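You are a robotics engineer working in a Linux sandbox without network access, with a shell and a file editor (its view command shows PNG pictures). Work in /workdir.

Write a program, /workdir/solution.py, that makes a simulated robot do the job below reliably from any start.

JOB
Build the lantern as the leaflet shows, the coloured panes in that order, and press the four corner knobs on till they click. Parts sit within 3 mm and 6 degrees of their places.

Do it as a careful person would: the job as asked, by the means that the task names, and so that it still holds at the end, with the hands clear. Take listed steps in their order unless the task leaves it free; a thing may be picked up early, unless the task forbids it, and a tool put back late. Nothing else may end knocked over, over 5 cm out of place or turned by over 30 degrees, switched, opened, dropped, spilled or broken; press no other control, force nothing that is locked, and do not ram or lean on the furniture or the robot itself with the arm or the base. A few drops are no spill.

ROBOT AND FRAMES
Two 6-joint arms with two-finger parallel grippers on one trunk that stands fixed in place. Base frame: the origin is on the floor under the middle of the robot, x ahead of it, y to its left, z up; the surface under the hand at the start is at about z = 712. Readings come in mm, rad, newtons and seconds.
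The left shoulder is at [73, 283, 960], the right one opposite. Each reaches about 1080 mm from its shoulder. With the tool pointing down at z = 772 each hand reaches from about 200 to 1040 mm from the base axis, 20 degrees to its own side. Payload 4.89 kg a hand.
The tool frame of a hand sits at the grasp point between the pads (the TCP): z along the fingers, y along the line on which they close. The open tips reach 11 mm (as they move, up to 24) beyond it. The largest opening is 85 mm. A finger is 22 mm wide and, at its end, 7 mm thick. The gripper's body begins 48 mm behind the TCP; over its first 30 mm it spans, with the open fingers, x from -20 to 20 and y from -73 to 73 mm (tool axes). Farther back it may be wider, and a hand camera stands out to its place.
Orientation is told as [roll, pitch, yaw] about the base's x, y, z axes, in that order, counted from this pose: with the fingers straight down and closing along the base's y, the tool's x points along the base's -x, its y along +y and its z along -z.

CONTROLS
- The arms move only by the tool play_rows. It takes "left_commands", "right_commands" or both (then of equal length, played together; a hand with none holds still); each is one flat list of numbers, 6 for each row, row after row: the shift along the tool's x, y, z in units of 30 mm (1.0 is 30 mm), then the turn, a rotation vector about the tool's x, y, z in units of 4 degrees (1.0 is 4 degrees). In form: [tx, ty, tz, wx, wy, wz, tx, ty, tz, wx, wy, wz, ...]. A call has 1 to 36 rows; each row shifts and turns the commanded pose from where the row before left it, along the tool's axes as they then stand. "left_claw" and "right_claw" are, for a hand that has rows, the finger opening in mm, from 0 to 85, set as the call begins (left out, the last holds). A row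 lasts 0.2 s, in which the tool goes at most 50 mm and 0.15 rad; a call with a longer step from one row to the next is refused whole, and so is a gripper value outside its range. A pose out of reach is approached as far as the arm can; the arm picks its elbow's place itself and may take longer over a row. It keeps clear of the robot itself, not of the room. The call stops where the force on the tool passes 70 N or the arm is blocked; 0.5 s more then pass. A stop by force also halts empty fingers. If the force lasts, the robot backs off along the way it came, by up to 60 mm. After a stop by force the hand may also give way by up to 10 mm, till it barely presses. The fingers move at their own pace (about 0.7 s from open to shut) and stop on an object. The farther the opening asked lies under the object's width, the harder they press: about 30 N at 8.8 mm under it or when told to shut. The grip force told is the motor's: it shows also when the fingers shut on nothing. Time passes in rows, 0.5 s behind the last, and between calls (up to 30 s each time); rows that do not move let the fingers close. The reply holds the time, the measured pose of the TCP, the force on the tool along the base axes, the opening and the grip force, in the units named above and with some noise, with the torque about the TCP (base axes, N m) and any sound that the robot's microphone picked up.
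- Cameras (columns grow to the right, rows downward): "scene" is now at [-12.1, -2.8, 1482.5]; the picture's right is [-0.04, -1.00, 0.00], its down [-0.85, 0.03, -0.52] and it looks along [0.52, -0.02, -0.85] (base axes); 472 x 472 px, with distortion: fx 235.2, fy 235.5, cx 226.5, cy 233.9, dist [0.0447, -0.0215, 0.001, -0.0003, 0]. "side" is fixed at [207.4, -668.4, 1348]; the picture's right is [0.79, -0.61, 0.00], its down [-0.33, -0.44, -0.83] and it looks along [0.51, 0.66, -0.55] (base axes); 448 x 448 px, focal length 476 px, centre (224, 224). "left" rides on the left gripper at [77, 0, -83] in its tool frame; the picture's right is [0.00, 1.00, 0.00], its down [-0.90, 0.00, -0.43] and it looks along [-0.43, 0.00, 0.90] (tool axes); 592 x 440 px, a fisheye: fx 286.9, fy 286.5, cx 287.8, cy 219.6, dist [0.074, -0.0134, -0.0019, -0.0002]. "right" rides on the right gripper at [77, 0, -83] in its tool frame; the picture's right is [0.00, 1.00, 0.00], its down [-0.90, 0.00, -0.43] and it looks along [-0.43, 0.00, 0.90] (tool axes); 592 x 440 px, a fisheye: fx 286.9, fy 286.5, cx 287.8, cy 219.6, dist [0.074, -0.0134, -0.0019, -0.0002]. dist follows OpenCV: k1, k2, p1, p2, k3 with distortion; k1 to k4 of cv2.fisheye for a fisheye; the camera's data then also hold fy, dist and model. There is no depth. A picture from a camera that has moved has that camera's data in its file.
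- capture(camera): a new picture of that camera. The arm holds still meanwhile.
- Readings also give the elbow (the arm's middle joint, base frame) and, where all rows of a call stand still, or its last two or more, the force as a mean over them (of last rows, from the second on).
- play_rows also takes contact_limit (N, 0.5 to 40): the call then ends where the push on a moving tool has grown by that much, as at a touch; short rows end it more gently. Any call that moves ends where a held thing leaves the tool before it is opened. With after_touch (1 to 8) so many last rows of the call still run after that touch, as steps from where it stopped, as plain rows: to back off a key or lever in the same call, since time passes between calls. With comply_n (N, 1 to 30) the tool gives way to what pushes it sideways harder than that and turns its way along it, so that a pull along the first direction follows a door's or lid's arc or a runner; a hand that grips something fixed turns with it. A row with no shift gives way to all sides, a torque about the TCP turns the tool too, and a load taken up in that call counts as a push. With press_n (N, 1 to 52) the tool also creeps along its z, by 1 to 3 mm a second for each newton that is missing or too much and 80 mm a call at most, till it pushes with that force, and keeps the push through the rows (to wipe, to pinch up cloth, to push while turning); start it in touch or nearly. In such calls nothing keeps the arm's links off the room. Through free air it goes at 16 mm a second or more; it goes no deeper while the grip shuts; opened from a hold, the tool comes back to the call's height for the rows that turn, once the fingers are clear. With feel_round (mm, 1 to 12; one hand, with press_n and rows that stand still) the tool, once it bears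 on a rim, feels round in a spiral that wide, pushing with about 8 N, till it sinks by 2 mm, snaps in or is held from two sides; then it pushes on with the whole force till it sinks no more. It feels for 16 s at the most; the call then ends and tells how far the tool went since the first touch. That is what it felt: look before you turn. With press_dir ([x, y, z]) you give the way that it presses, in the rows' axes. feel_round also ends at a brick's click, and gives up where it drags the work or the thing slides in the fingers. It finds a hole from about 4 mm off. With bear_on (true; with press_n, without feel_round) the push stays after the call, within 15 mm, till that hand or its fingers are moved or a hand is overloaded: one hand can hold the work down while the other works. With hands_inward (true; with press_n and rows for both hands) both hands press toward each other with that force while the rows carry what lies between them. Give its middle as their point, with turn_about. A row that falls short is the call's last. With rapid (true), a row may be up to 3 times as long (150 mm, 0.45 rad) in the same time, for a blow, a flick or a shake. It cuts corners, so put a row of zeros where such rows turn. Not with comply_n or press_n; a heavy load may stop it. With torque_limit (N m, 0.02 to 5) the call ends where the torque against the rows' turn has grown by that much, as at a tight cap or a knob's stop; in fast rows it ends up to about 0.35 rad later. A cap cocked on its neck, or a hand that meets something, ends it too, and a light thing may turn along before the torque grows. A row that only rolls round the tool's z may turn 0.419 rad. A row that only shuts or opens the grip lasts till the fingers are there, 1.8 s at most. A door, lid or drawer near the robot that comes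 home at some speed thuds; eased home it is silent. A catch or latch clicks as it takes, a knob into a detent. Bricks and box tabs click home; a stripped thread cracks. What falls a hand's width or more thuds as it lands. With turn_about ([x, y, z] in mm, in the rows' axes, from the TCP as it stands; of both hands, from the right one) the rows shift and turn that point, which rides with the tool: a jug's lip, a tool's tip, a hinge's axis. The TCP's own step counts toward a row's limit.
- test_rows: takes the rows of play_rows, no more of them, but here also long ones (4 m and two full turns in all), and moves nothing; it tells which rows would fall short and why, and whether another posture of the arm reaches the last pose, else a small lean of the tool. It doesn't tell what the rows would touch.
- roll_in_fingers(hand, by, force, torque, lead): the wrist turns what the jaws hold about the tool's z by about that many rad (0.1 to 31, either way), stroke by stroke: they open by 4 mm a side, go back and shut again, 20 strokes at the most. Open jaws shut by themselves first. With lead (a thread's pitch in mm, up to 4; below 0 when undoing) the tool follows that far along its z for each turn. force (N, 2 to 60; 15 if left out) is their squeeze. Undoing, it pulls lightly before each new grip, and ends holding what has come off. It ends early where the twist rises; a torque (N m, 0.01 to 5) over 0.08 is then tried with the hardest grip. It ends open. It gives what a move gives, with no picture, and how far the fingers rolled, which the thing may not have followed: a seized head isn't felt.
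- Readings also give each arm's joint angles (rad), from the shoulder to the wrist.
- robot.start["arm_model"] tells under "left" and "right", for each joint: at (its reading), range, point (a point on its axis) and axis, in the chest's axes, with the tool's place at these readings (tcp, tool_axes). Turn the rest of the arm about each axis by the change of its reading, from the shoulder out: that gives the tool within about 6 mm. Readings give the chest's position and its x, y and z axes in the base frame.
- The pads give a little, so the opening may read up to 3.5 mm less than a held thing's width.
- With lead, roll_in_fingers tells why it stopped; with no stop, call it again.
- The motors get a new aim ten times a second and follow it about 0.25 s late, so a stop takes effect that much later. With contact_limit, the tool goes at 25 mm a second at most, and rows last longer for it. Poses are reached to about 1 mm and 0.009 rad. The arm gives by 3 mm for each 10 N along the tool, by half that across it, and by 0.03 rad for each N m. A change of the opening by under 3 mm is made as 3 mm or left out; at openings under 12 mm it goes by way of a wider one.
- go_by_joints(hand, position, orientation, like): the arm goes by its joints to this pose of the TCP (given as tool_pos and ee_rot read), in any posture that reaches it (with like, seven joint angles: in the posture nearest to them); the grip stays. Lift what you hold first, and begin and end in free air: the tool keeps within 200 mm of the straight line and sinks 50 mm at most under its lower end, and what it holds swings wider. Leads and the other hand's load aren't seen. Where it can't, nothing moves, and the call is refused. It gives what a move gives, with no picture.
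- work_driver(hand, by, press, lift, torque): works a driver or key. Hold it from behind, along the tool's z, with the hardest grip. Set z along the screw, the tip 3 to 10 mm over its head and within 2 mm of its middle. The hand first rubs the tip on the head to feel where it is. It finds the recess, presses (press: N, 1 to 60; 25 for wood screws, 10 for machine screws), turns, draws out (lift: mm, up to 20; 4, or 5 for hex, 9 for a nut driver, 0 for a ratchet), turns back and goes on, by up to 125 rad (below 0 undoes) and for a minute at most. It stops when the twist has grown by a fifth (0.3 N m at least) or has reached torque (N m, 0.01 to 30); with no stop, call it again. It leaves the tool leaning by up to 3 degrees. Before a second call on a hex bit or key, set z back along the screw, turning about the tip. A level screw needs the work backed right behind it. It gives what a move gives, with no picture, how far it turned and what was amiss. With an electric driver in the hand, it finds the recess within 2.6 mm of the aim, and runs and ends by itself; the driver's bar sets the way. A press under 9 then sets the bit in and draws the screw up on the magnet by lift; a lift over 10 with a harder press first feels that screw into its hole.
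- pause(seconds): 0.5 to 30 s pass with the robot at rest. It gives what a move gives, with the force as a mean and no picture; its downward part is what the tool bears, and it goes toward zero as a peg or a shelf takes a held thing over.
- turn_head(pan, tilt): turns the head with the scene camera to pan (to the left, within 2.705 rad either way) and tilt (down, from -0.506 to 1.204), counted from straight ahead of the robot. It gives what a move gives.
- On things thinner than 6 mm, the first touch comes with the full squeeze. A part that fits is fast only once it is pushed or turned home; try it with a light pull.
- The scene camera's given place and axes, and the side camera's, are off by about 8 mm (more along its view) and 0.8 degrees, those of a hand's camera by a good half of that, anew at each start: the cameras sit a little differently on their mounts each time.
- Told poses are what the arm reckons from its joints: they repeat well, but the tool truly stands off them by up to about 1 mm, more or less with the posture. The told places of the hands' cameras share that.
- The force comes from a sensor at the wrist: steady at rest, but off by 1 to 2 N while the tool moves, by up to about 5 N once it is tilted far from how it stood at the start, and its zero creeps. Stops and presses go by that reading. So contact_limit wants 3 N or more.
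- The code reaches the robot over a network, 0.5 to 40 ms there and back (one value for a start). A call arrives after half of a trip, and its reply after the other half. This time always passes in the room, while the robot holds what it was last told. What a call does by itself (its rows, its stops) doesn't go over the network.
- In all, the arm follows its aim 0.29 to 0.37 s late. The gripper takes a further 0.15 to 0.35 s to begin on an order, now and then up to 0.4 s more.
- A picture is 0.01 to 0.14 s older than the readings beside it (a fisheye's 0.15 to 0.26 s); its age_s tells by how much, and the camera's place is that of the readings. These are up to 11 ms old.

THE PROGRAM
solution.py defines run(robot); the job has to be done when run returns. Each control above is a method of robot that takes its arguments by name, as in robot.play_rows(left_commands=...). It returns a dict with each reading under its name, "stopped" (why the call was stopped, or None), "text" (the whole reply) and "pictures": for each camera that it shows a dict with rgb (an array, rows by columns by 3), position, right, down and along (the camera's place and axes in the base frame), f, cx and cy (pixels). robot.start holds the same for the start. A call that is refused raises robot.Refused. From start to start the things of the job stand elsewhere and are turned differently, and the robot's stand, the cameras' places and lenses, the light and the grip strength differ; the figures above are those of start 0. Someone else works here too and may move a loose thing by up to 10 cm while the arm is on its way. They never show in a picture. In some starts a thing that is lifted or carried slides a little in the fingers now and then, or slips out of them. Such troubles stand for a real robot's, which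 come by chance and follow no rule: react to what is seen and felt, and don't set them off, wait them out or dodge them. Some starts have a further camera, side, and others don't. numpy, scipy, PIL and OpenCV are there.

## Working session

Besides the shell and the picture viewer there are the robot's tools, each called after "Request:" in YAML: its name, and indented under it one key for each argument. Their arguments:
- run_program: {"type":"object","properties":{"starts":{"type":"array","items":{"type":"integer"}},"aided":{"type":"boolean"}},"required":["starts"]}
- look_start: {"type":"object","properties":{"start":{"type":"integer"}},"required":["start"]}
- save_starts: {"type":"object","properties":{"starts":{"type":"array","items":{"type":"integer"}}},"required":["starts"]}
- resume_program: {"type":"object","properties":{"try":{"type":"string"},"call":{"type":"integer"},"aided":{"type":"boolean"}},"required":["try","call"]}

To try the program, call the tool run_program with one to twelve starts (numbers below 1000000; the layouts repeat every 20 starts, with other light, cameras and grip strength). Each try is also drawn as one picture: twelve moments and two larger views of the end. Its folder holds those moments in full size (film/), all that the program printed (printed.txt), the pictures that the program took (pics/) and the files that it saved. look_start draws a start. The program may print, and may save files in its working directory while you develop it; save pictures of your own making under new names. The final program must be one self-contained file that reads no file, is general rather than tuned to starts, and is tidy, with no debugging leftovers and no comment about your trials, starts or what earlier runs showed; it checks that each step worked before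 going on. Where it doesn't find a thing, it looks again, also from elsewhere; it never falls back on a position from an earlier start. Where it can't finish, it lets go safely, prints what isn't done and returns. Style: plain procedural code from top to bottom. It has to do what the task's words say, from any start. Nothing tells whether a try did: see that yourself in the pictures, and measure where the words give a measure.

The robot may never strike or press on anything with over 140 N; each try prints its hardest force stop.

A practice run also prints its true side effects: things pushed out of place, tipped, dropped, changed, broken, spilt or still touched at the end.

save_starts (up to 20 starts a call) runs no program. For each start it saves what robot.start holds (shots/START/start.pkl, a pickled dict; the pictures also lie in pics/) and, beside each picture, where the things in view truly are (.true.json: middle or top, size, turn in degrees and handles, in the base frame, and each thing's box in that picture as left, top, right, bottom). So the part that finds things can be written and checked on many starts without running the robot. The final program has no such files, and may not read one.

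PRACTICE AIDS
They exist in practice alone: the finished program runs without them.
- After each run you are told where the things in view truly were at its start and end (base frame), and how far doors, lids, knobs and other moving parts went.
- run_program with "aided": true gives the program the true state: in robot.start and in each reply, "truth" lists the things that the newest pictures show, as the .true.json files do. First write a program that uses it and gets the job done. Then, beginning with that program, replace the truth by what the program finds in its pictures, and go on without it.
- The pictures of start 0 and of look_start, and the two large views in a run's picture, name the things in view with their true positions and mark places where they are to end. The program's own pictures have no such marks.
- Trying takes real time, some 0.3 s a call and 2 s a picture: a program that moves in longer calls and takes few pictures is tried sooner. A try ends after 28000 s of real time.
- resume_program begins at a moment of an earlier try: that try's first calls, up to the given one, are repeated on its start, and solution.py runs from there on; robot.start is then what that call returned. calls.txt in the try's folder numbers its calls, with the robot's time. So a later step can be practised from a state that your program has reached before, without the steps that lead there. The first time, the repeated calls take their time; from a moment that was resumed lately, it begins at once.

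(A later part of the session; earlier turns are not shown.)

```bash
cd /workdir; cat src/20_shapes.py src/55_plan.py
```

```text
# ---------------------------------------------------------------- shapes of the parts
# A shape has sharp edges, turned surfaces (whose outline depends on the view) and convex solids.

def square(half, z, x=0.0, y=0.0):
    return [(x + a * half, y + b * half, z) for a, b in ((1, 1), (-1, 1), (-1, -1), (1, -1))]


def circle(radius, z, x=0.0, y=0.0, count=24):
    turn = np.arange(count) * 2 * np.pi / count
    return [(x + radius * np.cos(t), y + radius * np.sin(t), z) for t in turn]


def loop(points):
    return list(zip(points, points[1:] + points[:1]))


def block(xs, ys, zs):
    return list(itertools.product(xs, ys, zs))


def block_edges(corners):
    return [(a, b) for a, b in itertools.combinations(corners, 2) if np.sum(np.not_equal(a, b)) == 1]


def turned_solid(profile, inset=0.0):
    return [p for radius, z in profile for p in circle(radius - inset, z, count=12)]


def solid(corners):
    corners = np.array(corners, float)
    return SimpleNamespace(corners=corners, planes=np.unique(ConvexHull(corners).equations.round(5), axis=0))


def turned_edges(profile, count=32):
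    """The facet edges of a turned surface, each with the normals of the two facets that meet at it."""
    closed = [(0, profile[0][1]), *profile, (0, profile[-1][1])]
    rings = np.array([circle(max(radius, 1e-3), z, count=count) for radius, z in closed])
    ahead = np.roll(rings, -1, axis=1)
    normals = unit(np.cross(ahead[1:] - rings[:-1], rings[1:] - ahead[:-1]))
    edges = []
    for i, j in itertools.product(range(1, len(rings) - 1), range(count)):
        edges.append((rings[i, j], ahead[i, j], normals[i - 1, j], normals[i, j]))
        if i < len(rings) - 2:
            edges.append((rings[i, j], rings[i + 1, j], normals[i, j - 1], normals[i, j]))
    return edges


def shape(sharp, solids, turned=(), faceted=()):
    """Samples the edges. One shows where just one of its two facets faces the eye: a sharp one always."""
    anyway = np.array([0.3, 0.5, 0.8])
    edges = [(a, b, anyway, -anyway, 2.0) for a, b in np.array(sharp, float)]
    edges += [(*edge, 0.7) for profile in turned for edge in turned_edges(profile)] + list(faceted)
    samples = []
    for a, b, one, other, spacing in edges:
        length = np.linalg.norm(b - a)
        trim = 1.0 if length > 8 else 0.0
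        count = max(1, round((length - 2 * trim) / spacing))
        for along in trim + (np.arange(count) + 0.5) * (length - 2 * trim) / count:
            samples.append((a + (b - a) * along / length, (b - a) / length, one, other))
    samples = np.array(samples)
    return SimpleNamespace(points=samples[:, 0], tangents=samples[:, 1], facets=samples[:, 2:],
                           sharp=np.all(samples[:, 2] == anyway, axis=1), solids=[solid(s) for s in solids])


BOARD = np.array([140.0, 380.0])    # half its size
CORNER = 47.5                   # mortises, pegs and holes lie this far from the lantern's axis in x and y
CORNERS = [(CORNER, CORNER), (-CORNER, CORNER), (-CORNER, -CORNER), (CORNER, -CORNER)]
BASE_HEIGHT = 16.0
TENON = 11.0
POST_HEIGHT = 92.0
PEG = [(4.5, 92.0), (4.5, 98.5), (2.9, 101.7), (2.9, 107.2), (2.3, 108.0)]
PANE_HEIGHT = 90.0
FRAME_HEIGHT = 9.0
PLUG = 6.0
KNOB = [(8.6, 0.0), (8.6, 6.5), (9.5, 10.5), (7.7, 16.3), (1.8, 20.0)]
LIGHT = [(19.0, 0.0), (19.0, 18.0), (17.8, 19.0)]
FLAME = [(3.2, 19.0), (4.4, 25.0), (1.0, 36.0)]
HANDLE = [(8.0, 23.0), (8.0, 40.0), (10.0, 42.0), (10.0, 44.0), (8.5, 46.0)]


def board_shape():
    """Origin in the middle of the top face."""
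    return shape(loop([(x * BOARD[0], y * BOARD[1], 0) for x, y, _ in square(1, 0)]), [])


def base_shape():
    """Origin in the middle of the top face."""
    body = block((-65, 65), (-65, 65), (-BASE_HEIGHT, 0))
    edges = loop(square(65, 0)) + loop(circle(20.5, 0))
    for x, y in CORNERS:
        edges += 2 * loop(square(5.3, 0, x, y))
    return shape(edges, [body])


def post_shape():
    """Origin on the axis at the shoulder above the tenon; the grooves face -x and -y."""
    section = [(9, 9), (-9, 9), (-9, 2.1), (-4, 2.1), (-4, -2.1), (-9, -2.1), (-9, -9),
               (-2.1, -9), (-2.1, -4), (2.1, -4), (2.1, -9), (9, -9)]
    edges = [((x, y, 0), (x, y, POST_HEIGHT)) for x, y in section if max(abs(x), abs(y)) == 9]
    edges += 2 * (loop([(x, y, POST_HEIGHT) for x, y in section]) + loop([(x, y, 0) for x, y in section]))
    tenon = block((-5, 5), (-5, 5), (-TENON, 0))
    solids = [block((-9, 9), (-9, 9), (0, POST_HEIGHT)), tenon, turned_solid(PEG[:2], 0.2), turned_solid(PEG[2:], 0.2)]
    return shape(edges + block_edges(tenon) + loop(square(5, -TENON)), solids, [PEG])


def pane_shape():
    """Origin in the middle of the lower edge; x runs along that edge."""
    body = block((-42.5, 42.5), (-1.5, 1.5), (0, PANE_HEIGHT))
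    edges = block_edges(body)
    ends = [(a, b) for a, b in edges if a[1] != b[1]]
    return shape(edges + 5 * ends, [body])


def frame_shape():
    """Origin in the middle of the lower face."""
    top = FRAME_HEIGHT
    edges = block_edges(block((-60, 60), (-60, 60), (0, top))) + loop(square(28, top)) + loop(square(28, 0))
    for x, y in CORNERS:
        edges += loop(circle(5, top, x, y))
    bars = [block((-60, 60), (28 * s, 60 * s), (0, top)) for s in (1, -1)]
    bars += [block((28 * s, 60 * s), (-60, 60), (0, top)) for s in (1, -1)]
    return shape(edges, bars)


def knob_shape():
    """Origin in the middle of the foot. The bore counts only where it is seen from well below."""
    bore = [(a, b, (a + b) * (1, 1, 0) + (0, 0, -4), (a + b) * (1, 1, 0) + (0, 0, 4), 0.4)
            for a, b in np.array(loop(circle(3.2, -0.1)))]
    return shape([], [turned_solid(KNOB[:2], 0.2), turned_solid(KNOB[1:], 0.2)], [KNOB], bore)


def light_shape():
    """Origin in the middle of the foot."""
    return shape([], [turned_solid(LIGHT, 0.2), turned_solid(FLAME, 0.2)], [LIGHT, FLAME, FLAME])


def roof_shape():
    """Origin in the middle under the eaves; the plug for the frame's window hangs below."""
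    eaves, ridge = square(33, 2), square(9, 23)
    plug = block((-27.5, 27.5), (-27.5, 27.5), (-PLUG, 0))
    edges = loop(eaves) + list(zip(eaves, ridge)) + loop(ridge) + loop(square(33, 0)) + block_edges(plug)
    solids = [square(33, 0) + eaves + ridge, plug, turned_solid(HANDLE[:2], 0.2), turned_solid(HANDLE[1:], 0.2)]
    return shape(edges, solids, [HANDLE])


def holder_shape(blocks, more_edges=()):
    """The origin is that of the part that rests in the holder."""
    return shape([edge for corners in blocks for edge in block_edges(corners)] + list(more_edges), blocks)


def leaflet_shape():
    """The leaflet on its easel. The origin is that of the base, which stands before it."""
    foot = block((107, 302), (-209, 209), (-22,))
    return shape(loop(foot), [foot + block((262, 302), (-209, 209), (250,))])


def pads_shape():
    """The pale side faces of the wide open finger pads, in the tool frame."""
    faces = [block((11,), (44.3 * side, 49.55 * side), (-26.3, 8.3)) for side in (1, -1)]
    edges = [edge for face in faces for edge in block_edges(face)]
    return shape(edges + 4 * [(a, b) for a, b in edges if a[2] == b[2]], [])


SHAPES = {
    "board": board_shape(), "base": base_shape(), "post": post_shape(), "pane": pane_shape(), "frame": frame_shape(),
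    "knob": knob_shape(), "light": light_shape(), "roof": roof_shape(), "pads": pads_shape(),
    "leaflet": leaflet_shape(),
    "stand": holder_shape([block((-14, 14), (-14, 14), (-12, 0))], 2 * loop(square(5.6, 0))),
    "rack": holder_shape([block((20 * x, 36 * x), (2 * y, 9 * y), (0, 18)) for x, y, _ in square(1, 0)]),
    "rails": holder_shape([block((-62, 62), (26 * y, 34 * y), (-8, -0.5)) for y in (1, -1)]),
    "stops": holder_shape([block((48 * x, 72 * x), (48 * y, 72 * y), (-16, -4)) for x, y, _ in square(1, 0)]),
}
HOLDERS = {"post": "stand", "pane": "rack", "frame": "rails", "base": "stops"}


def surface_points(corners, spacing=6.0):
    corners = np.array(corners, float)
    points = []
    for a, b, c in corners[ConvexHull(corners).simplices]:
        count = int(np.ceil(max(np.linalg.norm([a - b, b - c, c - a], axis=1)) / spacing))
        points += [a + ((b - a) * i + (c - a) * j) / count for i in range(count + 1) for j in range(count + 1 - i)]
    points = np.array(points)
    _, one_per_cell = np.unique(np.floor(points / (0.7 * spacing)), axis=0, return_index=True)
    return points[one_per_cell].tolist() + corners.tolist()


@lru_cache(maxsize=None)
def part_points(kind):
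    return np.array([point for piece in SHAPES[kind].solids for point in surface_points(piece.corners)])


@lru_cache(maxsize=None)
def middle_of(kind):
    return (part_points(kind).min(axis=0) + part_points(kind).max(axis=0)) / 2


@lru_cache(maxsize=None)
def radius_of(kind):
    return np.linalg.norm(part_points(kind) - middle_of(kind), axis=1).max()


def new_part(name, place, hand=None):
    """A part lies at its pose in the base frame, or in the tool frame while a hand holds it."""
    return SimpleNamespace(name=name, kind=name.split()[-1], pose=place, hand=hand,
                           grasp=None, holder=None, built=False, studied=False)


def centre_of(part):
    return pose(carry(part.pose, middle_of(part.kind)))


def has_fallen(part):
    return tilt_of(part.pose) > 30 and part.kind != "frame"


def fingertip(width):
    """How far the tips reach beyond the grasp point at an opening."""
    return np.sqrt(57.15 ** 2 - (min(width, 85) / 2 - 5) ** 2) - 32.1


def gripper_solids(width):
    """Corner points of the pads, links and palm in the tool frame."""
    tip, inner = fingertip(width), width / 2
    pad = block((-11, 11), (inner, inner + 7), (tip,)) + block((-11, 11), (inner, inner + 13), (tip - 7, tip - 37))
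    link = (block((-14, 14), (inner + 2.5, inner + 30), (tip - 44, tip - 54))
            + block((-14, 14), (inner + 2.5, inner + 14), (tip - 36,))
            + block((-20, 20), (inner + 6, inner + 24), (tip - 48,))
            + block((-20, 20), (6, 64 + width / 9), (-62, -82)))
    fingers = [np.array(piece) * (1, side, 1) for piece in (pad, link) for side in (1, -1)]
    return fingers + [np.array(block((-20, 20), (-40, 40), (-54, -90)))]


# ---------------------------------------------------------------- choosing hand, grasp and way

# centres: points to put between the pads; depths: how far the tips may reach below them; aside: how far from the pads'
# middle they may lie; the part's width, and the jaws' opening round it and on it; turns about the part's z, pitches
# about the closing line and swings about the vertical that it may be taken at.
Grip = namedtuple("Grip", "centres depths aside width opening shut turns pitches swings", defaults=[(0,)])
HALVES, QUARTERS, ALL_ROUND = (0, 180), range(0, 360, 90), range(0, 360, 15)
SLANTS, LEANS = range(-50, 51, 5), (0, 12, -12, 24, -24, 36, -36)
PANE_RIM = [point for point in block((0, -30, 30), (0,), (78, 12, 45)) if point != (0, 0, 45)]
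GRIPS = {
    "post": [Grip([(0, 0, 76)], (20,), 0, 18.0, 38, 0, QUARTERS, (0, 10, -10, 20, -20)),
             Grip(block((0, 7, -7, 10, -10), (0,), (82,)), (16,), 0, 18.0, 30, 0, QUARTERS, LEANS)],
    "pane": [Grip([(0, 0, 72)], (18,), 0, 3.0, 24, 0, HALVES, (0, 10, -10))],
    "frame": [Grip([(0, 44, 4.5)], (10, 3.5), 0, 32.0, 54, 0, QUARTERS, (0,)),
              Grip(block((13, -13), (44,), (4.5,)), (7, 3.5), 0, 32.0, 48, 0, QUARTERS, LEANS)],
    "light": [Grip([(0, 0, 12)], (6,), 6, 38.0, 54, 36, ALL_ROUND, (0, 12, -12, 24, -24))],
    "knob": [Grip([(0, 0, 10.5)], (8.5, 6), 6, 19.0, 32, 0, ALL_ROUND, (0, 12, -12, 24, -24, 34, -34)),
             Grip(block((0, 6.5, -6.5), (0,), (10.5,)), (8.5, 5), 0, 19.0, 27, 0, ALL_ROUND, (0, 8, -8, 16, -16))],
    "roof": [Grip([(0, 0, 43)], (18.5,), 0, 20.0, 44, 0, ALL_ROUND, (0,))],
}
FALLEN_GRIPS = {
    "post": [Grip(block((0,), (0,), (76, 60, 44, 28, 12)), (8, 6.5), 6, 18.0, 30, 0, QUARTERS, SLANTS)],
    "pane": [Grip(PANE_RIM, (18, 8), 0, 3.0, 20, 0, HALVES, SLANTS),
             Grip(block((0,), (0,), (68, 22, 56, 34)), (8, 0), 8, 85.0, 85, 76, (90, 270), SLANTS)],
    "light": [Grip([(0, 0, 10)], (12, 6), 3, 38.0, 50, 36, HALVES, SLANTS)],
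    "knob": [Grip([(0, 0, 10.5)], (8, 6.5), 6, 19.0, 30, 0, HALVES, SLANTS),
             Grip([(0, 0, 10)], (8, 6.5), 6, 20.0, 29, 0, HALVES, (0, 20, -20), (90, 25, -25, 50, -50, 70, -70)),
             Grip([(0, 0, 10)], (8, 5), 6, 20.0, 27, 0, HALVES, LEANS, range(-90, 90, 15))],
    "roof": [Grip([(0, 0, 42)], (8, 6.5), 6, 20.0, 40, 0, range(0, 360, 45), SLANTS),
             Grip(block((0, 16, -16), (0,), (1,)), (14, 6), 0, 66.0, 78, 0, QUARTERS, SLANTS)],
}
WRIST_BULK = np.array(circle(55, -30, count=10) + circle(25, -58, count=5))
MAP_CORNER, MAP_CELLS = np.array([200.0, -850.0]), (500, 850)
TRAVEL_FLOOR = TABLE_Z + 75     # nothing travels level lower than this


@lru_cache(maxsize=None)
def hand_points(*widths):
    """Points all over the hand at some openings, in the tool frame."""
    housing = [turned_solid([(41, -88), (41, -230)]), block((20, 99), (-17, 17), (-78, -122)),
               block((-58, -20), (-19, 19), (-78, -122)), block((-20, 20), (-40, 40), (-47, -60))]
    pieces = housing + [piece for width in widths for piece in gripper_solids(width)]
    return np.array([point for piece in pieces for point in surface_points(piece)])


def height_maps(without=None):
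    """The heights of all that stands on the table, widened by a small and by a comfortable margin."""
    things = [carry(world.board, square(1, 0) * np.r_[BOARD, 0])]
    things += [carry(part.pose, piece.corners) for part in world.parts for piece in SHAPES[part.kind].solids
               if part is not without and not part.hand and part.kind != "leaflet"]
    heights = np.full(MAP_CELLS, TABLE_Z, np.float32)
    for corners in sorted(things, key=lambda corners: corners[:, 2].max()):
        hull = cv2.convexHull(np.round((corners[:, :2] - MAP_CORNER)[:, ::-1] / CELL * 16).astype(np.int32))
        cv2.fillConvexPoly(heights, hull, float(corners[:, 2].max()), shift=4)
    cells = np.dstack([*np.indices(MAP_CELLS) * CELL + MAP_CORNER[:, None, None], np.zeros(MAP_CELLS)])
    behind, aside, _ = carry(inverse(the("leaflet").pose), cells).transpose(2, 0, 1)
    leaflet = np.where((behind > 102) & (np.abs(aside) < 213), np.minimum(TABLE_Z + 6 + 1.75 * (behind - 102), 990), 0)
    wall = np.where(behind > 270, 1400, 0)
    heights = np.maximum.reduce([heights, leaflet, wall]).astype(np.float32)
    return [cv2.dilate(heights, cv2.getStructuringElement(cv2.MORPH_ELLIPSE, (size, size))) for size in (3, 9)]


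def under(heights, points):
    cells = np.clip(np.round((points[:, :2] - MAP_CORNER) / CELL).astype(int), 0, np.array(MAP_CELLS) - 1)
    return heights[cells[:, 0], cells[:, 1]]


def headroom(heights, points):
    return float(np.min(points[:, 2] - under(heights, points)))


def clearance(hand, tool, points, heights):
    """How far a hand and its wrist are above all that is under them."""
    joints, room = wrist_joints(hand, tool), headroom(heights, carry(tool, points))
    return room if joints is None else min(room, headroom(heights, (joints[:, None] + WRIST_BULK).reshape(-1, 3)) - 10)


def raised(tool, distance):
    """A pose drawn back upwards, square to the line on which the fingers close."""
    return shifted(tool, *distance * unit((0, 0, 1) - tool[2, 1] * tool[:3, 1]))


def effort(hand, tool, points, maps, rise, most=np.inf):
    """How awkward a pose is for a hand that comes from above; infinite if it cannot be taken or exceeds a bound."""
    tilt = np.degrees(np.arccos(max(-1, min(1, -tool[2, 2]))))
    cost = 0.2 * tilt + 0.01 * max(0, tilt - 35) ** 2 + 10 * abs(tool[2, 1])
    if cost > most or tilt > 66 or abs(yaw_of(tool)) > 150:
        return np.inf
    reach = stretch(hand, tool)
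    cost += 0.15 * max(0, reach - 750) + 0.015 * abs(yaw_of(tool) - bearing(hand, tool[:3, 3]))
    if cost > most or reach > MAX_STRETCH or stretch(hand, shifted(tool, z=rise)) > MAX_STRETCH + 8:
        return np.inf
    if keeps_falling_short(hand, tool):
        return np.inf
    approach = (0, 30, 65) if abs(tool[2, 1]) > 0.15 else (0,)
    if any(clearance(hand, raised(tool, up), points, maps[0]) < 0.3 for up in approach):
        return np.inf
    return cost + 4 * (clearance(hand, tool, points, maps[1]) < 0.3)


def grips_of(part):
    return (FALLEN_GRIPS if has_fallen(part) else GRIPS)[part.kind]


def comes_down_freely(part, grip, tool):
    """Whether the open fingers pass by a leaning frame's bars on their way down to a grasp."""
    if part.kind != "frame":
        return True
    points = carry(part.pose @ tool, hand_points(grip.opening))
    return not hidden(points, raised(part.pose @ tool, 1e4)[:3, 3], SHAPES[part.kind].solids, part.pose, 1.5).any()


def grasps_of(part, grip):
    """Each way to take a part with a grip: its drawback, and the poses of pad centre and tool in the part's frame."""
    for turn, (rank, point), swing, pitch, depth in itertools.product(
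            grip.turns, enumerate(grip.centres), grip.swings, grip.pitches, grip.depths):
        up = (part.pose @ pose(yaw=turn))[2]
        tipped = np.degrees(np.arctan2(up[0], up[2])) if has_fallen(part) else 0
        centre = pose(yaw=turn) @ pose(point, pitch=tipped) @ pose(yaw=swing, pitch=pitch) @ TOOL_DOWN
        aside = np.clip(pitch / 5, -grip.aside, grip.aside)
        beyond = min(depth, (depth - (11 - abs(aside)) * np.sin(np.radians(abs(pitch)))) / np.cos(np.radians(pitch)))
        tool = centre @ pose((aside, 0, beyond - fingertip(grip.width)))
        x, _, z = carry(inverse(tool), part_points(part.kind)).T
        clear_of_palm = np.all(z > np.where(np.abs(x) < 26, -44, -70))
        level_enough = abs(up[1]) < (0.85 if grip.width < grip.opening else 0.3)
        if clear_of_palm and level_enough and comes_down_freely(part, grip, tool):
            yield grip.depths[0] - depth + rank, centre, tool


def resting(part):
    """A part's pose between the fingers, which right it where it only leans a little."""
    return upright(part.pose) if tilt_of(part.pose) < 4.5 else part.pose


def is_screened(part, hand, tool):
    """Whether the lantern hides a part from a hand's camera just above a grasp."""
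    camera, middle = carry(raised(tool, 12), world.mount[hand][:3, 3]), centre_of(part)[None, :3, 3]
    return any(hidden(middle, camera, SHAPES[other.kind].solids, other.pose, 4).any()
               for other in built_parts() if other.kind in ("pane", "frame"))


def pickups(part):
    """The ways in which a hand can take a part where it lies: the easiest first, but ever more mixed after setbacks."""
    maps, place, ways, whims = height_maps(part), resting(part), [], np.random.default_rng(world.setbacks)
    for rank, grip in enumerate(grips_of(part)):
        points = hand_points(grip.width, grip.opening)
        for (drawback, centre, tool), hand in itertools.product(grasps_of(part, grip), HANDS):
            whim = whims.uniform(0, 2 * world.setbacks)
            cost = 12 * rank + drawback + effort(hand, place @ tool, points, maps, 130) + whim
            if cost < np.inf:
                cost += 15 * is_screened(part, hand, place @ tool)
                ways.append(SimpleNamespace(cost=cost, hand=hand, grip=grip, centre=centre, tool=tool))
    return sorted(ways, key=lambda way: way.cost)


def plan(part, goals, ways=None):
    """The easiest hand, grasp and goal for bringing a part to one of some goals, or None."""
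    maps, best, least = height_maps(part), None, np.inf
    rise = 50 if has_fallen(part) or part.kind in ("knob", "roof") else 135
    for way in pickups(part) if ways is None else ways:
        points = hand_points(way.grip.width, way.grip.opening)
        for index, goal in enumerate(goals if way.cost < least else ()):
            total = way.cost + effort(way.hand, goal @ way.tool, points, maps, rise, least - way.cost)
            if total < least:
                best, least = SimpleNamespace(**vars(way), goal=index), total
    return best


def held_by(hand):
    return next((part for part in world.parts if part.hand == hand), None)


def travel(hand, goal, claw=None):
    """Goes straight up as far as need be, across above everything in the way, and straight down to a pose."""
    start, load = world.aim[hand], held_by(hand)
    points = hand_points(round(width_of(hand)), round(width_of(hand) if claw is None else claw))
    if load:
        points = np.vstack([points, carry(load.pose, part_points(load.kind))])
    heights = np.maximum(height_maps()[1] + 12, TRAVEL_FLOOR)
    across = path(start, at_height(goal, start[2, 3]), 8)
    level = start[2, 3] - min(clearance(hand, tool, points, heights) for tool in across)
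    if level > start[2, 3] + 1 and not go(hand, at_height(start, level), 25):
        return False
    if level < goal[2, 3] + 1:
        return go(hand, goal, claw=claw, rest=1)
    return go(hand, at_height(goal, level), claw=claw) and go(hand, goal, 25, rest=1)


def park(hand):
    """Takes a hand out to its side; tells whether it is there."""
    place = pose((450, 500 if hand == "left" else -500, 1000)) @ TOOL_DOWN
    return any(apart(world.aim[hand], place) < 10 or travel(hand, place) for _ in range(2))


def call_up(hand):
    """Makes room for a hand."""
    if not park("right" if hand == "left" else "left"):
        raise Unfinished("one arm cannot get out of the other's way")


def viewpoint(hand, target, yaw, height, lean=0.0, towards=0.0, ahead=20.0):
    """A tool pose at a height from which the camera sees a target, `ahead` degrees off the fingers' line."""
    tool = pose(yaw=towards, pitch=-lean) @ pose(yaw=yaw - towards) @ TOOL_DOWN
    camera = carry(tool, world.mount[hand][:3, 3])
    ray = tool[:3, :3] @ (-np.sin(np.radians(ahead)), 0, np.cos(np.radians(ahead)))
    tool[:3, 3] = target - camera + ray * (height + camera[2] - target[2]) / ray[2]
    return tool


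def look_at(hand, target, yaw, height, lean=0.0, towards=None, ahead=20.0, claw=85):
    """A picture of a target, from higher up and with another lean if room and reach need that; None if it cannot."""
    towards = bearing(hand, target) if towards is None else towards
    heights = height_maps()[1]
    for lift, more in itertools.product((0, 30, 60), (0, 8, 16, 24, 32, -8, -16, -24)):
        tool = viewpoint(hand, target, yaw, height + lift, lean + more, towards, ahead)
        in_reach = stretch(hand, tool) < MAX_STRETCH and abs(yaw) < 150
        if in_reach and clearance(hand, tool, hand_points(claw), heights) > 10:
            call_up(hand)
            return look(hand) if travel(hand, tool, claw) else None
    return None
```

```bash
cd /workdir; cat src/60_survey.py; cat dev/resume3.sh; cat /tmp/seqA.py; cat dev/hook.py; cat dev/off.py
```

```text
# ---------------------------------------------------------------- getting to know the table

OVERVIEWS = ((20, 1000, 0), (-30, 975, 55), (110, 975, 0), (40, 975, -45))


def begin(robot):
    world.robot, world.reply, world.parts, world.sounds = robot, robot.start, [], ""
    world.bumps, world.setbacks, world.misses, world.random = 0, 0, [], np.random.default_rng(0)
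    world.aim, world.shoulder, world.told_mount, world.mount = {}, {}, {}, {}
    world.grey, world.board_colour = {}, {}
    for hand in HANDS:
        world.aim[hand] = tool_of(hand)
        world.shoulder[hand] = np.add(robot.start["chest position"], robot.start["arm_model"][hand]["point"][0])
        world.told_mount[hand] = inverse(tool_of(hand)) @ camera_pose(robot.start["pictures"][hand])
        world.mount[hand] = world.told_mount[hand]


def find_board(views):
    """Finds the board that the kit is laid out on; tells whether the pictures show it."""
    found = patches(views, "board", (0,), (pose((650, 0, 0)), np.array([400, 750])))
    if not found or found[0][1][0] < 250 or found[0][1][1] < 80:
        return False
    world.board = pose(found[0][0][:3, 3], wrap(yaw_of(found[0][0]) + 90, 180))
    return True


def find_base(views):
    """Looks for the base in each picture alone, as the cameras do not yet agree. Unlike the frame, it has no window."""
    adopt([(score * tint_share([view], part), part)
           for view in views for score, part in candidates([view], "base", work_area())], 0.5)


def measure_board(views):
    board = new_part("board", world.board)
    best_pose(views, board, [board.pose], shifts(spread_of(12, 2), spread_of(12, 2)))
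    fit(views, [loose([board], (5, 5, 0.1, 0.01, 0.01, 1))], spans=(4, 3, 2, 2))
    note('board', P(world.board), P(board.pose), match(views, board))
    world.board = board.pose


def work_area():
    """The board and a wide margin round it."""
    return world.board @ pose((-10, 0, 0)), BOARD + (150, 160)


def overview(back=20.0, height=1000.0, swing=0.0):
    """Pictures of the whole board from high up, two by each hand."""
    views = []
    for hand, aside in (("left", 150), ("right", -260), ("left", 350), ("right", -50)):
        place = pose(world.board[:3, 3] + (-back, aside, 0), swing if hand == "left" else -swing) @ TOOL_DOWN
        if go(hand, at_height(place, height), claw=85, rest=1):
            views.append(look(hand))
    return views


def calibrate(hand, far_views):
    """Finds how the camera really sits on the hand, from pictures of the base at different attitudes."""
    base = the("base")
    ahead = bearing(hand, base.pose[:3, 3])
    stances = ((0, 0, ahead), (ahead + 70, 12, ahead), (ahead, 22, ahead + 60), (ahead, 22, ahead - 60),
               (ahead - 70, 12, ahead))
    views = [look_at(hand, base.pose[:3, 3], yaw, 875, lean, towards, 22) for yaw, lean, towards in stances]
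    views, seen = [view for view in views if view], []
    for view in views:
        guess = new_part("base", base.pose)
        best_pose([view], guess, [base.pose], shifts(spread_of(20, 2), spread_of(20, 2), spread_of(16, 4)))
        fit([view], [loose([guess], (10, 10, 10, 2, 2, 3))])
        if match([view], guess) > 0.5:
            seen.append((view, inverse(eye(view)) @ guess.pose))
    if len(seen) < 3:
        raise Unfinished(f"the {hand} camera could not be calibrated on the base")

    def disagreement(steps):
        place, mount = base.pose @ small_move(steps[:6]), world.told_mount[hand] @ small_move(steps[6:])
        gaps = [step_between(place, view.tool @ mount @ relative) * (1, 1, 1, 60, 60, 60) for view, relative in seen]
        return np.concatenate([*gaps, 0.3 * steps[6:] / MOUNT_SPREAD])

    steps = least_squares(disagreement, np.zeros(12), loss="soft_l1").x
    base.pose, world.mount[hand] = base.pose @ small_move(steps[:6]), world.told_mount[hand] @ small_move(steps[6:])
    views = [view for view, _ in seen] + [view for view in far_views if view.hand == hand]
    level = at_height(upright(base.pose), BOARD_Z + BASE_HEIGHT)
    groups = [loose([base], (5, 5, 1, 0.2, 0.2, 2), level), loose([new_part("pads", np.eye(4), hand)], [1e-3] * 6)]
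    fit(views, groups, spans=(5, 5, 4, 3, 2, 2), mount_too=True)
    note('calibrated', hand, len(seen), D(world.told_mount[hand], world.mount[hand]), P(base.pose))
    return views[:1]


def survey():
    """Finds the board, calibrates both cameras on the base and finds the parts."""
    views = [make_view(hand, world.robot.start["pictures"][hand]) for hand in HANDS]
    for x in (None, 550, 700):
        for hand, y in (("left", 200), ("right", -300)) if x else ():
            move(hand, pose((x, y, 1050)) @ TOOL_DOWN, rest=1)
            views.append(look(hand))
        if find_board(views):
            break
    else:
        raise Unfinished("the board is not in sight")
    for stance in OVERVIEWS:
        views += overview(*stance)
        find_board(views)
        find_base(views)
        if parts_named("base"):
            break
    else:
        raise Unfinished("the lantern's base is not in sight")
    base = the("base")
    base.built = True
    world.parts.append(new_part("leaflet", upright(base.pose)))
    for hand in HANDS[::-1]:
        views += calibrate(hand, views)
        base.holder.pose = the("leaflet").pose = upright(base.pose)
    find_board(views)
    measure_board(views)
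    for name in KIT:
        add_missing(name, views)
    for name in KIT:
        search(name)


def add_missing(name, views):
    if is_missing(name):
        adopt(candidates(views, name, (world.board, BOARD - 8) if name == "post" else work_area()), 0.27)


def nearest_hand(point):
    return min(HANDS, key=lambda hand: np.linalg.norm(point - world.shoulder[hand]))


def inspect(name, place, doubted=None, again=True):
    """Looks closely, from three sides, at a place where a part may lie in any attitude.

    A known part that is in doubt counts as an obstacle until the pictures are taken, and is forgotten then.
    """
    floor = lantern_top() if place[2, 3] > UP_HIGH else BOARD_Z
    spot = at_height(place, np.clip(place[2, 3], floor + 10, floor + 30))[:3, 3]
    hand, height = nearest_hand(spot), floor + (152 if name.split()[-1] in HOLDERS else 127)
    yaws = bearing(hand, spot) + world.random.uniform(-20, 20) + np.array([70, 0, -70])
    views = [view for yaw in yaws if (view := look_at(hand, spot, yaw, height, 8, yaw, 24))]
    world.parts = [part for part in world.parts if part is not doubted]
    known = len(parts_named(name))
    for i, view in enumerate(views): keep(f'{name}_i{i}', view)
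    if len(views) > 1:
        find_close(views, name, (pose(spot, yaw_of(world.board)), np.array([130, 130])))
    for part in parts_named(name)[known:]:
        if again and has_fallen(part) and apart(centre_of(part), place) > 55:
            inspect(name, centre_of(part), part, False)


def search(name):
    """Looks over the table, from ever different places, until all parts of a name are known."""
    for stance in OVERVIEWS:
        if is_missing(name):
            for hand in HANDS:
                call_up(hand)
            views = overview(*stance)
            for i, view in enumerate(views): keep(f'{name}_o{i}', view)
            for other in KIT:
                add_missing(other, views)
            for place, _ in stray_patches(views, name, work_area())[:5]:
                if is_missing(name):
                    inspect(name, place)


def look_again(part):
    """Looks for a part that may no longer be where it was known to be, first round that place."""
    inspect(part.name, centre_of(part), part)
    search(part.name)


#!/bin/bash
# usage: resume3.sh run_dir state_pickle call 'python to run first' [seq]; goes on with the build from a saved state
cd /workdir
python3 - "$@" <<'P' > /tmp/r.py
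import pickle,sys
run,f,call,first=sys.argv[1:5]; seq=sys.argv[5] if len(sys.argv)>5 else '/tmp/seq0.py'
st=pickle.load(open(f'runs/{run}/{f}','rb')); st=st[1] if isinstance(st,tuple) else st
print(open('dev/hook.py').read()); print(open('dev/inject.py').read()); print(open(seq).read())
print("RESUME =",repr(pickle.dumps(st))); print("RESUME_CALL =",call)
print(f'''
begin=lambda robot:None
def survey():
    {first}
def resumed(): _run(world.robot)
''')
P
dev/build.sh /tmp/r.py
SALT=0; MAXD=0; TMAX=4.0; PD=dict(post=0,light=0,pane=0,frame=0,knob=0,roof=0)
LATE=0
def prepare():
    for h in HANDS: world.aim[h]=tool_of(h)

# ---- dev hooks
import pickle, os, time, traceback
np.set_printoptions(precision=2,suppress=True,linewidth=200)
LOG=open('log.txt','w')
CALLS=[0]
def note(*a):
    print(f"[{CALLS[0]}]",*[round(float(x),2) if isinstance(x,(float,np.floating)) else [round(float(y),2) for y in x] if isinstance(x,list) and x and isinstance(x[0],(float,np.floating)) else x for x in a],file=LOG,flush=True)
def P(T):
    r,p,y=Rotation.from_matrix(T[:3,:3]).as_euler('xyz',degrees=True); return np.round(np.r_[T[:3,3],r,p,y],1)
def D(a,b):
    s=step_between(a,b); return np.round(np.r_[s[:3],np.degrees(s[3:])],2)
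def state():
    st={k:v for k,v in vars(world).items() if k not in('robot','reply')}
    for p in world.parts:
        if p.grasp is not None: p.grasp.views=None; p.grasp.grip=SimpleNamespace(**p.grasp.grip._asdict()) if hasattr(p.grasp.grip,'_asdict') else p.grasp.grip
    return st
def keep(name,view):
    v=SimpleNamespace(**{**vars(view),'image':None,'flow':None,'hues':None,'tints':{}})
    pickle.dump((v,state()),open(f"k{CALLS[0]:03d}_{name.replace(' ','_')}.pkl",'wb'))
def mark(name):
    note('MARK',name,'t',world.reply['t'],'cpu',round(time.process_time()))
    pickle.dump(state(),open(f'state_{name}.pkl','wb'))
class Spy:
    def __init__(s,r): s.r=r; s.start=r.start; s.Refused=r.Refused
    def __getattr__(s,n):
        f=getattr(s.r,n)
        def g(**k):
            CALLS[0]+=1
            o=f(**k)
            extra={a:b for a,b in o.items() if a not in s.start and not any(w in a for w in('joints allow','mean force','mean torque','stopped','text','stops so far'))}
            if n!='capture' and (extra or (o['stopped'] and 'contact_limit' not in k)): note('  !!',str(o['stopped'])[:150],str(extra)[:200])
            return o
        return g
_run=run
def run(robot):
    robot=Spy(robot)
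    if 'RESUME' in globals():
        world.robot,world.reply=robot,robot.start
        vars(world).update(pickle.loads(RESUME)); CALLS[0]=RESUME_CALL
        resumed()
    else: _run(robot)
import glob,pickle,json,os,sys,time
for _f in sorted(glob.glob('/workdir/src/[0-9]*.py')): exec(compile(open(_f).read(),_f,'exec'))
def note(*a): pass
def keep(*a): pass
np.set_printoptions(precision=2,suppress=True,linewidth=170)
STARTS=[0,3,5,6,10,11,13,18,19]
def truth(s):
    th={}
    for f in glob.glob(f'/workdir/shots/{s%20}/pics/*.true.json'):
        for t in json.load(open(f))['things']: th[(t['name'],tuple(t['centre']))]=t
    return list(th.values())
def true_of(s,name): return [t for t in truth(s) if name in t['name']]
def true_B(s):
    f=true_of(s,'frame')[0]['centre']; return np.array([f[0]+115,f[1]+170,734.])
def view_from(d):
    world.reply=dict(world.reply); world.reply[d['hand']+'_width']=d['width']
    return make_view(d['hand'],d['pic'])
def load(s):
    st=pickle.load(open(f'/workdir/shots/{s}/start.pkl','rb'))
    begin(SimpleNamespace(start=st))
    V={'L':make_view('left',st['pictures']['left']),'R':make_view('right',st['pictures']['right'])}
    for k,d in pickle.load(open(glob.glob(f'/workdir/runs/01[01]_start{s}/views.pkl')[0],'rb')).items(): V[k]=view_from(d)
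    return V
def draw(view,parts,others=(),sc=3,box=None,fingers=False,text='',gain=1.0,pad=15):
    px=[project(view,carry(place_in(view,p),outline(view,p,others)[0])) for p in parts]
    allp=np.vstack(px) if px else np.zeros((0,2))
    if box is None: box=[*(allp.min(0)-pad),*(allp.max(0)+pad)] if len(allp) else [0,0,592,440]
    x0,y0,x1,y1=[int(v) for v in np.clip(box,0,[592,440,592,440])]
    im=cv2.resize(np.clip(view.image[y0:y1,x0:x1,::-1]*gain,0,255).astype(np.uint8),None,fx=sc,fy=sc,interpolation=cv2.INTER_CUBIC)
    f=lambda p:tuple(np.round((p-(x0,y0)+.5)*sc-.5).astype(int).tolist())
    for q,c in zip(px,itertools.cycle([(0,255,0),(255,255,0),(255,0,255)])):
        for p in q: cv2.circle(im,f(p),0 if sc<4 else 1,c,-1)
    if fingers:
        for s_ in view.fingers:
            h=cv2.convexHull(project(view,carry(view.tool,s_.corners)).astype(np.float32))[:,0]
            cv2.polylines(im,[np.array([f(p) for p in h])],True,(0,0,255),1)
    im=np.ascontiguousarray(im[::-1,::-1]); cv2.putText(im,text,(3,14),0,.5,(0,255,255),1)
    return im
def sheet(ims,cols,out='/workdir/view/a.png',maxw=1900):
    H=max(i.shape[0] for i in ims);W=max(i.shape[1] for i in ims)
    ims=[np.pad(i,((0,H-i.shape[0]),(0,W-i.shape[1]),(0,0))) for i in ims]
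    while len(ims)%cols: ims.append(ims[0]*0)
    im=np.vstack([np.hstack(ims[i:i+cols]) for i in range(0,len(ims),cols)])
    if im.shape[1]>maxw: im=cv2.resize(im,None,fx=maxw/im.shape[1],fy=maxw/im.shape[1],interpolation=cv2.INTER_AREA)
    cv2.imwrite(out,im)
def P(T):
    r,p,y=Rotation.from_matrix(T[:3,:3]).as_euler('xyz',degrees=True); return np.round(np.r_[T[:3,3],r,p,y],2)
def D(a,b):
    s=step_between(a,b); return np.round(np.r_[s[:3],np.degrees(s[3:])],2)
def load_cal(s):
    V=load(s); m=pickle.load(open('/workdir/dev/mounts.pkl','rb'))
    for h in HANDS: world.mount[h]=m[s,h]
    return V
def old(f,hand,width=85.2):
    p=pickle.load(open('/workdir/runs/'+f+'.pkl','rb'))
    return view_from(dict(hand=hand,pic=p,width=width))
def hand_of(f):
    p=pickle.load(open('/workdir/runs/'+f+'.pkl','rb')); return 'left' if abs(p['cx']-287.8)<.05 and abs(p['f']-286.9)<.05 and abs(p['cy']-219.6)<.05 else '?'
def kept(f):
    v,st=pickle.load(open(f if f.startswith('/') else glob.glob('/workdir/runs/'+f+'*')[0],'rb'))
    vars(world).update(st)
    if 'holders' in st:
        for p in list(world.parts):
            p.holder=None
            if p.kind in HOLDERS and not p.hand and (p.kind=='base' or not p.built): p.holder=holder_of(p)
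    world.board_colour={k:(np.exp(c)-4 if c.max()<7 else c) for k,c in getattr(world,"board_colour",{}).items()}; world.grey=getattr(world,"grey",None) or {h:np.log([62.,61,59]) for h in HANDS}; world.misses=getattr(world,"misses",[]); develop(v); v.tints={}; return v
def refinger(v,w): v.fingers=[solid(s) for s in gripper_solids(w)]
def grasp_of(part):
    best=min(grasps_of(part.kind),key=lambda g:np.linalg.norm(step_between(inverse(g[2]),part.pose)*[.1,.1,.1,57,57,57])+.01*g[0])
    return SimpleNamespace(centre=best[1],tool=best[2],hand=part.hand)
def loud():
    global note
    def note(*a): print(*[round(float(x),2) if isinstance(x,(float,np.floating)) else np.round(x,2) if isinstance(x,list) else x for x in a])
def pic(run,name):
    d=f'/workdir/runs/{run}/pics/{name}'; p=json.load(open(d+'.json')); p['rgb']=cv2.imread(d+'.png')[:,:,::-1].copy()
    return view_from(dict(hand=name.split('_')[1],pic=p,width=85.2))
def begin_run(run):
    """world for a run, from the start pickle of its layout"""
    s=int(run.split('start')[1]); st=pickle.load(open(f'/workdir/shots/{s%20}/start.pkl','rb')); begin(SimpleNamespace(start=st))
    names=sorted(os.path.basename(f)[:-4] for f in glob.glob(f'/workdir/runs/{run}/pics/*.png') if 'left' in f or 'right' in f)
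    return [pic(run,n) for n in names[:6]]
_kept=kept
def kept(f):
    v=_kept(f); world.setbacks=getattr(world,'setbacks',0); world.random=np.random.default_rng(0)
    for p in world.parts:
        if not hasattr(p,'studied'): p.studied=getattr(p,'grooves_read',False)
    return v
_kept2=kept
def kept(f):
    v=_kept2(f)
    if not parts_named('leaflet'): world.parts.insert(0,new_part('leaflet',upright(the('base').pose)))
    return v
```

```bash
cd /workdir; awk -F'[][]' '$2>=268 && $2<=330' runs/063_start5026/log.txt | cut -c1-210; ls runs/063_start5026/*.pkl | tr '\n' ' ' | cut -c1-3000
```

```text
[268]  gripped 2.9 37.7 [2.05 0.87 0.53] -0.59 0.16
[272]  held red pane 0.72 [0.72, 0.66] [-0.95 -0.24 -0.07  0.16  0.02 -0.15]
[272]  lantern [-0.79 -0.7   0.55 -0.01  0.06 -0.04] [604.1 -51.1 733.3  -0.1   0.1   1.3] [0.61, 0.49, 0.63, 0.76, 0.3, 0.83, 0.63, 0.52, 0.71]
[274]  held red pane 0.71 [0.71, 0.64] [-1.2  -0.25 -0.1   0.23 -0.33 -0.2 ]
[274]  lantern [-0.17  0.04 -1.08 -0.09  0.01  0.08] [603.9 -51.1 732.2  -0.2   0.1   1.3] [0.61, 0.46, 0.56, 0.85, 0.38, 0.88, 0.71, 0.59, 0.6]
[278]   probe [0 1] [0.3  0.39 1.31] [0.4 1.2 1.7] [-0.07  0.28 -0.05]
[281]   probe [ 0 -1] [ 0.3  -0.11  1.41] [0.6 0.7 2. ] [-0.07  0.28 -0.05]
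[284]   probe [-1  0] [-0.61 -0.13  1.81] [0.2 0.1 1.7] [-0.08  0.22 -0.05]
[287]   probe [ 1 -1] [ 0.3  -1.61 -5.59] [0.6 0.  1.3] [-0.07  0.28 -0.05]
[289]  seated [ 0.62 -1.09  8.82] [1.1 1.2 0.5]
[292]  seated [ 0.46 -1.2   6.91] [0.8 3.1 2.4]
[295]  check red pane 0.89 [-0.   -0.18 -0.07 -0.36 -0.02 -1.32]
[295] MARK red t 526.2 cpu 78
[295] take frame left 0.5 [ 533.7 -221.9  742.6    0.     0.   -90.1] -> [603.1  -6.7 842.6  -0.2   0.1   1.3]
[301]  loose frame [0.83, 0.75] [ 490.1 -220.9  725.4   -0.1    0.    -0.1] 0.14
[304]  loose frame [0.8, 0.72] [ 490.2 -220.4  726.2   -0.1   -0.2   -0.1] 0.19
[308]  gripped 32.0 43.2 [ 0.05 -0.04  1.83] 0.33 0.32
[309]   !! stopped in row 6 (left hand): the held thing left the tool; the commanded pose is now the measured one {}
[312]  held frame 0.1 [0.15, 0.09] [0.33 0.   0.32 0.   0.   0.  ]
[312] LOST frame 0.0
[321]   stray frame [ 513.4 -157.2] [18.  7.] 0.27 [ 486.1 -207.6  766.9  -50.    -0.7   -2.7] 50.0
[321]   stray frame [ 510.1 -171.6] [39.  9.] 0.7 [ 488.5 -221.   727.1   -0.4    2.2   -0.5] 2.23
[321] found frame 0.7 [ 488.5 -221.   727.1   -0.4    2.2   -0.5]
[321] AGAIN frame
[321] take frame left 0.6 [ 532.5 -221.4  745.6    0.     0.   -90.5] -> [603.1  -6.7 842.6  -0.2   0.1   1.3]
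[326]  loose frame [0.69, 0.72] [ 490.1 -220.9  725.9    0.2    0.     0.2] 0.24
[329]  loose frame [0.79, 0.71] [ 490.1 -220.8  726.3    0.2   -0.4    0.3] 0.43
runs/063_start5026/k036_groove0.pkl runs/063_start5026/k036_groove1.pkl runs/063_start5026/k036_groove2.pkl runs/063_start5026/k038_post_h.pkl runs/063_start5026/k041_post_g.pkl runs/063_start5026/k049_post_a.pkl runs/063_start5026/k051_post_a.pkl runs/063_start5026/k071_post_c.pkl runs/063_start5026/k075_post_h.pkl runs/063_start5026/k078_post_g.pkl runs/063_start5026/k087_post_a.pkl runs/063_start5026/k089_post_a.pkl runs/063_start5026/k098_post_c.pkl runs/063_start5026/k102_post_h.pkl runs/063_start5026/k105_post_g.pkl runs/063_start5026/k114_post_a.pkl runs/063_start5026/k116_post_a.pkl runs/063_start5026/k125_post_c.pkl runs/063_start5026/k128_post_h.pkl runs/063_start5026/k131_post_g.pkl runs/063_start5026/k140_post_a.pkl runs/063_start5026/k142_post_a.pkl runs/063_start5026/k154_post_c.pkl runs/063_start5026/k157_posts.pkl runs/063_start5026/k160_light_h.pkl runs/063_start5026/k163_light_g.pkl runs/063_start5026/k171_light_a.pkl runs/063_start5026/k173_light_a.pkl runs/063_start5026/k181_light_c.pkl runs/063_start5026/k184_posts.pkl runs/063_start5026/k187_blue_pane_h.pkl runs/063_start5026/k190_blue_pane_g.pkl runs/063_start5026/k198_blue_pane_a.pkl runs/063_start5026/k200_blue_pane_a.pkl runs/063_start5026/k208_blue_pane_c.pkl runs/063_start5026/k212_green_pane_h.pkl runs/063_start5026/k215_green_pane_g.pkl runs/063_start5026/k222_green_pane_a.pkl runs/063_start5026/k224_green_pane_a.pkl runs/063_start5026/k232_green_pane_c.pkl runs/063_start5026/k237_yellow_pane_h.pkl runs/063_start5026/k240_yellow_pane_g.pkl runs/063_start5026/k248_yellow_pane_a.pkl runs/063_start5026/k250_yellow_pane_a.pkl runs/063_start5026/k258_yellow_pane_c.pkl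 runs/063_start5026/k262_red_pane_h.pkl runs/063_start5026/k265_red_pane_g.pkl runs/063_start5026/k272_red_pane_a.pkl runs/063_start5026/k274_red_pane_a.pkl runs/063_start5026/k295_red_pane_c.pkl runs/063_start5026/k301_frame_h.pkl runs/063_start5026/k304_frame_g.pkl runs/063_start5026/k312_frame_a.pkl runs/063_start5026/k321_frame_i0.pkl runs/063_start5026/k321_frame_i1.pkl runs/063_start5026/k321_frame_i2.pkl runs/063_start5026/k326_frame_h.pkl runs/063_start5026/k329_frame_g.pkl runs/063_start5026/k337_frame_a.pkl runs/063_start5026/k339_frame_a.pkl runs/063_start5026/k347_frame_c.pkl runs/063_start5026/k350_knob_h.pkl runs/063_start5026/k353_knob_g.pkl runs/063_start5026/k361_knob_a.pkl runs/063_start5026/k363_knob_a.pkl runs/063_start5026/k371_knob_c.pkl runs/063_start5026/k385_knob_h.pkl runs/063_start5026/k388_knob_g.pkl runs/063_start5026/k396_knob_a.pkl runs/063_start5026/k398_knob_a.pkl runs/063_start5026/k406_knob_c.pkl runs/063_start5026/k417_knob_h.pkl runs/063_start5026/k420_knob_g.pkl runs/063_start5026/k427_knob_a.pkl runs/063_start5026/k429_knob_a.pkl runs/063_start5026/k437_knob_c.pkl runs/063_start5026/k447_knob_h.pkl runs/063_start5026/k450_knob_g.pkl runs/063_start5026/k458_knob_a.pkl runs/063_start5026/k460_knob_a.pkl runs/063_start5026/k467_knob_c.pkl runs/063_start5026/k477_roof_h.pkl 
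```

```bash
cd /workdir; for r in $(ls -d runs/0[3-6]*); do [ -f $r/log.txt ] && awk -v r=$r '/take .*pane/{p=1;n=$3} /take (post|light|frame|knob|roof)/{p=0} p&&/ seated/{print r,n,$0}' $r/log.txt; done | sed 's/\[ */[/g' > /tmp/seated.txt; wc -l /tmp/seated.txt; python3 - <<'P'
import re,numpy as np
z=[]
for l in open('/tmp/seated.txt'):
    m=re.findall(r'\[([^\]]*)\]',l)
    o=np.array(m[1].split(),float); f=np.array(m[2].split(),float)
    z.append(o[2])
    if o[2]>3.5: print(l.strip()[:150])
print(np.histogram(z,[-5,-3,-2,-1,0,1,2,3,4,5,7,10,15,20,100]))
P
```

```text
79 /tmp/seated.txt
runs/035_start106 yellow [241]  seated [1.68  0.67 13.98] [0.9 1.7 1.5]
runs/035_start93 green [286]  seated [0.19 -0.19  8.48] [0.6 -1.3  0.6]
runs/035_start93 green [289]  seated [0.1  -0.15  8.08] [0.3 -1.4  1.1]
runs/035_start93 green [292]  seated [0.35 -0.21  7.48] [0.8 -1.4  1.6]
runs/035_start93 green [295]  seated [0.25 -0.19  7.18] [0.4 -1.9  1.8]
runs/043_start106 yellow [2165]  seated [0.53 -0.59 72.81] [2.   0.6 -0.1]
runs/043_start106 yellow [2168]  seated [0.63 -0.89 72.71] [1.3 0.2 0.7]
runs/043_start106 yellow [2172]  seated [2.56  0.37 28.2 ] [6.  0.4 0.3]
runs/045_start106 green [426]  seated [0.08  0.83 84.98] [0.6 -0.5  0.2]
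runs/045_start106 green [438]  seated [1.75 -0.62 84.69] [0.5  0.2 -0.2]
runs/063_start5026 blue [205]  seated [-0.81 -0.15  4.57] [1.  -0.2  2.1]
runs/063_start5026 red [289]  seated [0.62 -1.09  8.82] [1.1 1.2 0.5]
runs/063_start5026 red [292]  seated [0.46 -1.2   6.91] [0.8 3.1 2.4]
(array([ 1,  0,  1,  2, 33, 19,  9,  1,  1,  1,  5,  1,  0,  5]), array([ -5,  -3,  -2,  -1,   0,   1,   2,   3,   4,   5,   7,  10,  15,
        20, 100]))
```

```bash
cd /workdir; sed -n 200,256p runs/056_start136/calls.txt | cut -c1-260; cat dev/replay.py; ls -la /tmp/s136.pkl; ls runs/056_start136
```

```text
200 338.3 s play_rows
201 341.1 s play_rows
202 341.1 s capture
203 342.7 s play_rows
204 343.5 s play_rows
205 344.8 s play_rows
206 347.4 s play_rows
207 349.4 s play_rows
208 351.2 s play_rows
209 354.6 s play_rows
210 354.6 s capture
211 356.8 s play_rows
212 356.8 s capture
213 358.6 s play_rows
214 359.4 s play_rows
215 360.2 s play_rows
216 363.1 s play_rows
217 369.3 s play_rows
218 370.4 s play_rows
219 371.2 s play_rows
220 372.3 s play_rows
221 373.6 s play_rows
222 374.4 s play_rows
223 375.4 s play_rows
224 377.0 s play_rows
225 377.8 s play_rows
226 378.9 s play_rows
227 381.0 s play_rows
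228 381.8 s play_rows
229 387.2 s play_rows
230 388.1 s play_rows
231 389.1 s play_rows
232 389.1 s capture
233 391.4 s play_rows
234 391.5 s capture
235 393.2 s play_rows
236 394.0 s play_rows
237 396.5 s play_rows
238 402.8 s play_rows
239 404.0 s play_rows
240 404.8 s play_rows
241 405.9 s play_rows
242 407.2 s play_rows
243 408.0 s play_rows
244 409.1 s play_rows
245 410.7 s play_rows
246 411.6 s play_rows
247 412.6 s play_rows
248 414.7 s play_rows
249 415.5 s play_rows
250 421.0 s play_rows
251 421.8 s play_rows
252 425.1 s play_rows
253 426.7 s play_rows
254 426.7 s capture
255 428.9 s play_rows
256 428.9 s capture
"""re-runs the survey's perception on a run's recorded pictures"""
exec(open('/workdir/dev/off.py').read())
def recorded(run):
    fs=sorted(glob.glob(f'/workdir/runs/{run}/pics/*.png'),key=lambda f:int(os.path.basename(f).split('_')[0]))
    calls=[int(l.split()[0]) for l in open(f'/workdir/runs/{run}/calls.txt') if l.split() and l.split()[-1]=='capture']
    return {c:os.path.basename(f)[:-4] for c,f in zip(calls,fs[len(fs)-len(calls):])}
def resurvey(run):
    global look,go,move,travel,call_up,search
    s=int(run.split('start')[1]); st=pickle.load(open(f'/workdir/shots/{s%20}/start.pkl','rb')); begin(SimpleNamespace(start=st))
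    for h in HANDS:
        d=f'/workdir/runs/{run}/pics/000_{h}'; st['pictures'][h]=dict(json.load(open(d+'.json')),rgb=cv2.imread(d+'.png')[:,:,::-1].copy())
    R=recorded(run); it=iter(R.values())
    look=lambda hand: pic(run,next(it))
    go=move=travel=lambda *a,**k: True
    call_up=search=lambda *a: None
    survey()
    return R
-rw-r--r-- 1 agent agent 7512 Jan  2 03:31 /tmp/s136.pkl
calls.txt
film
film.png
pics
printed.txt
solution.py
```

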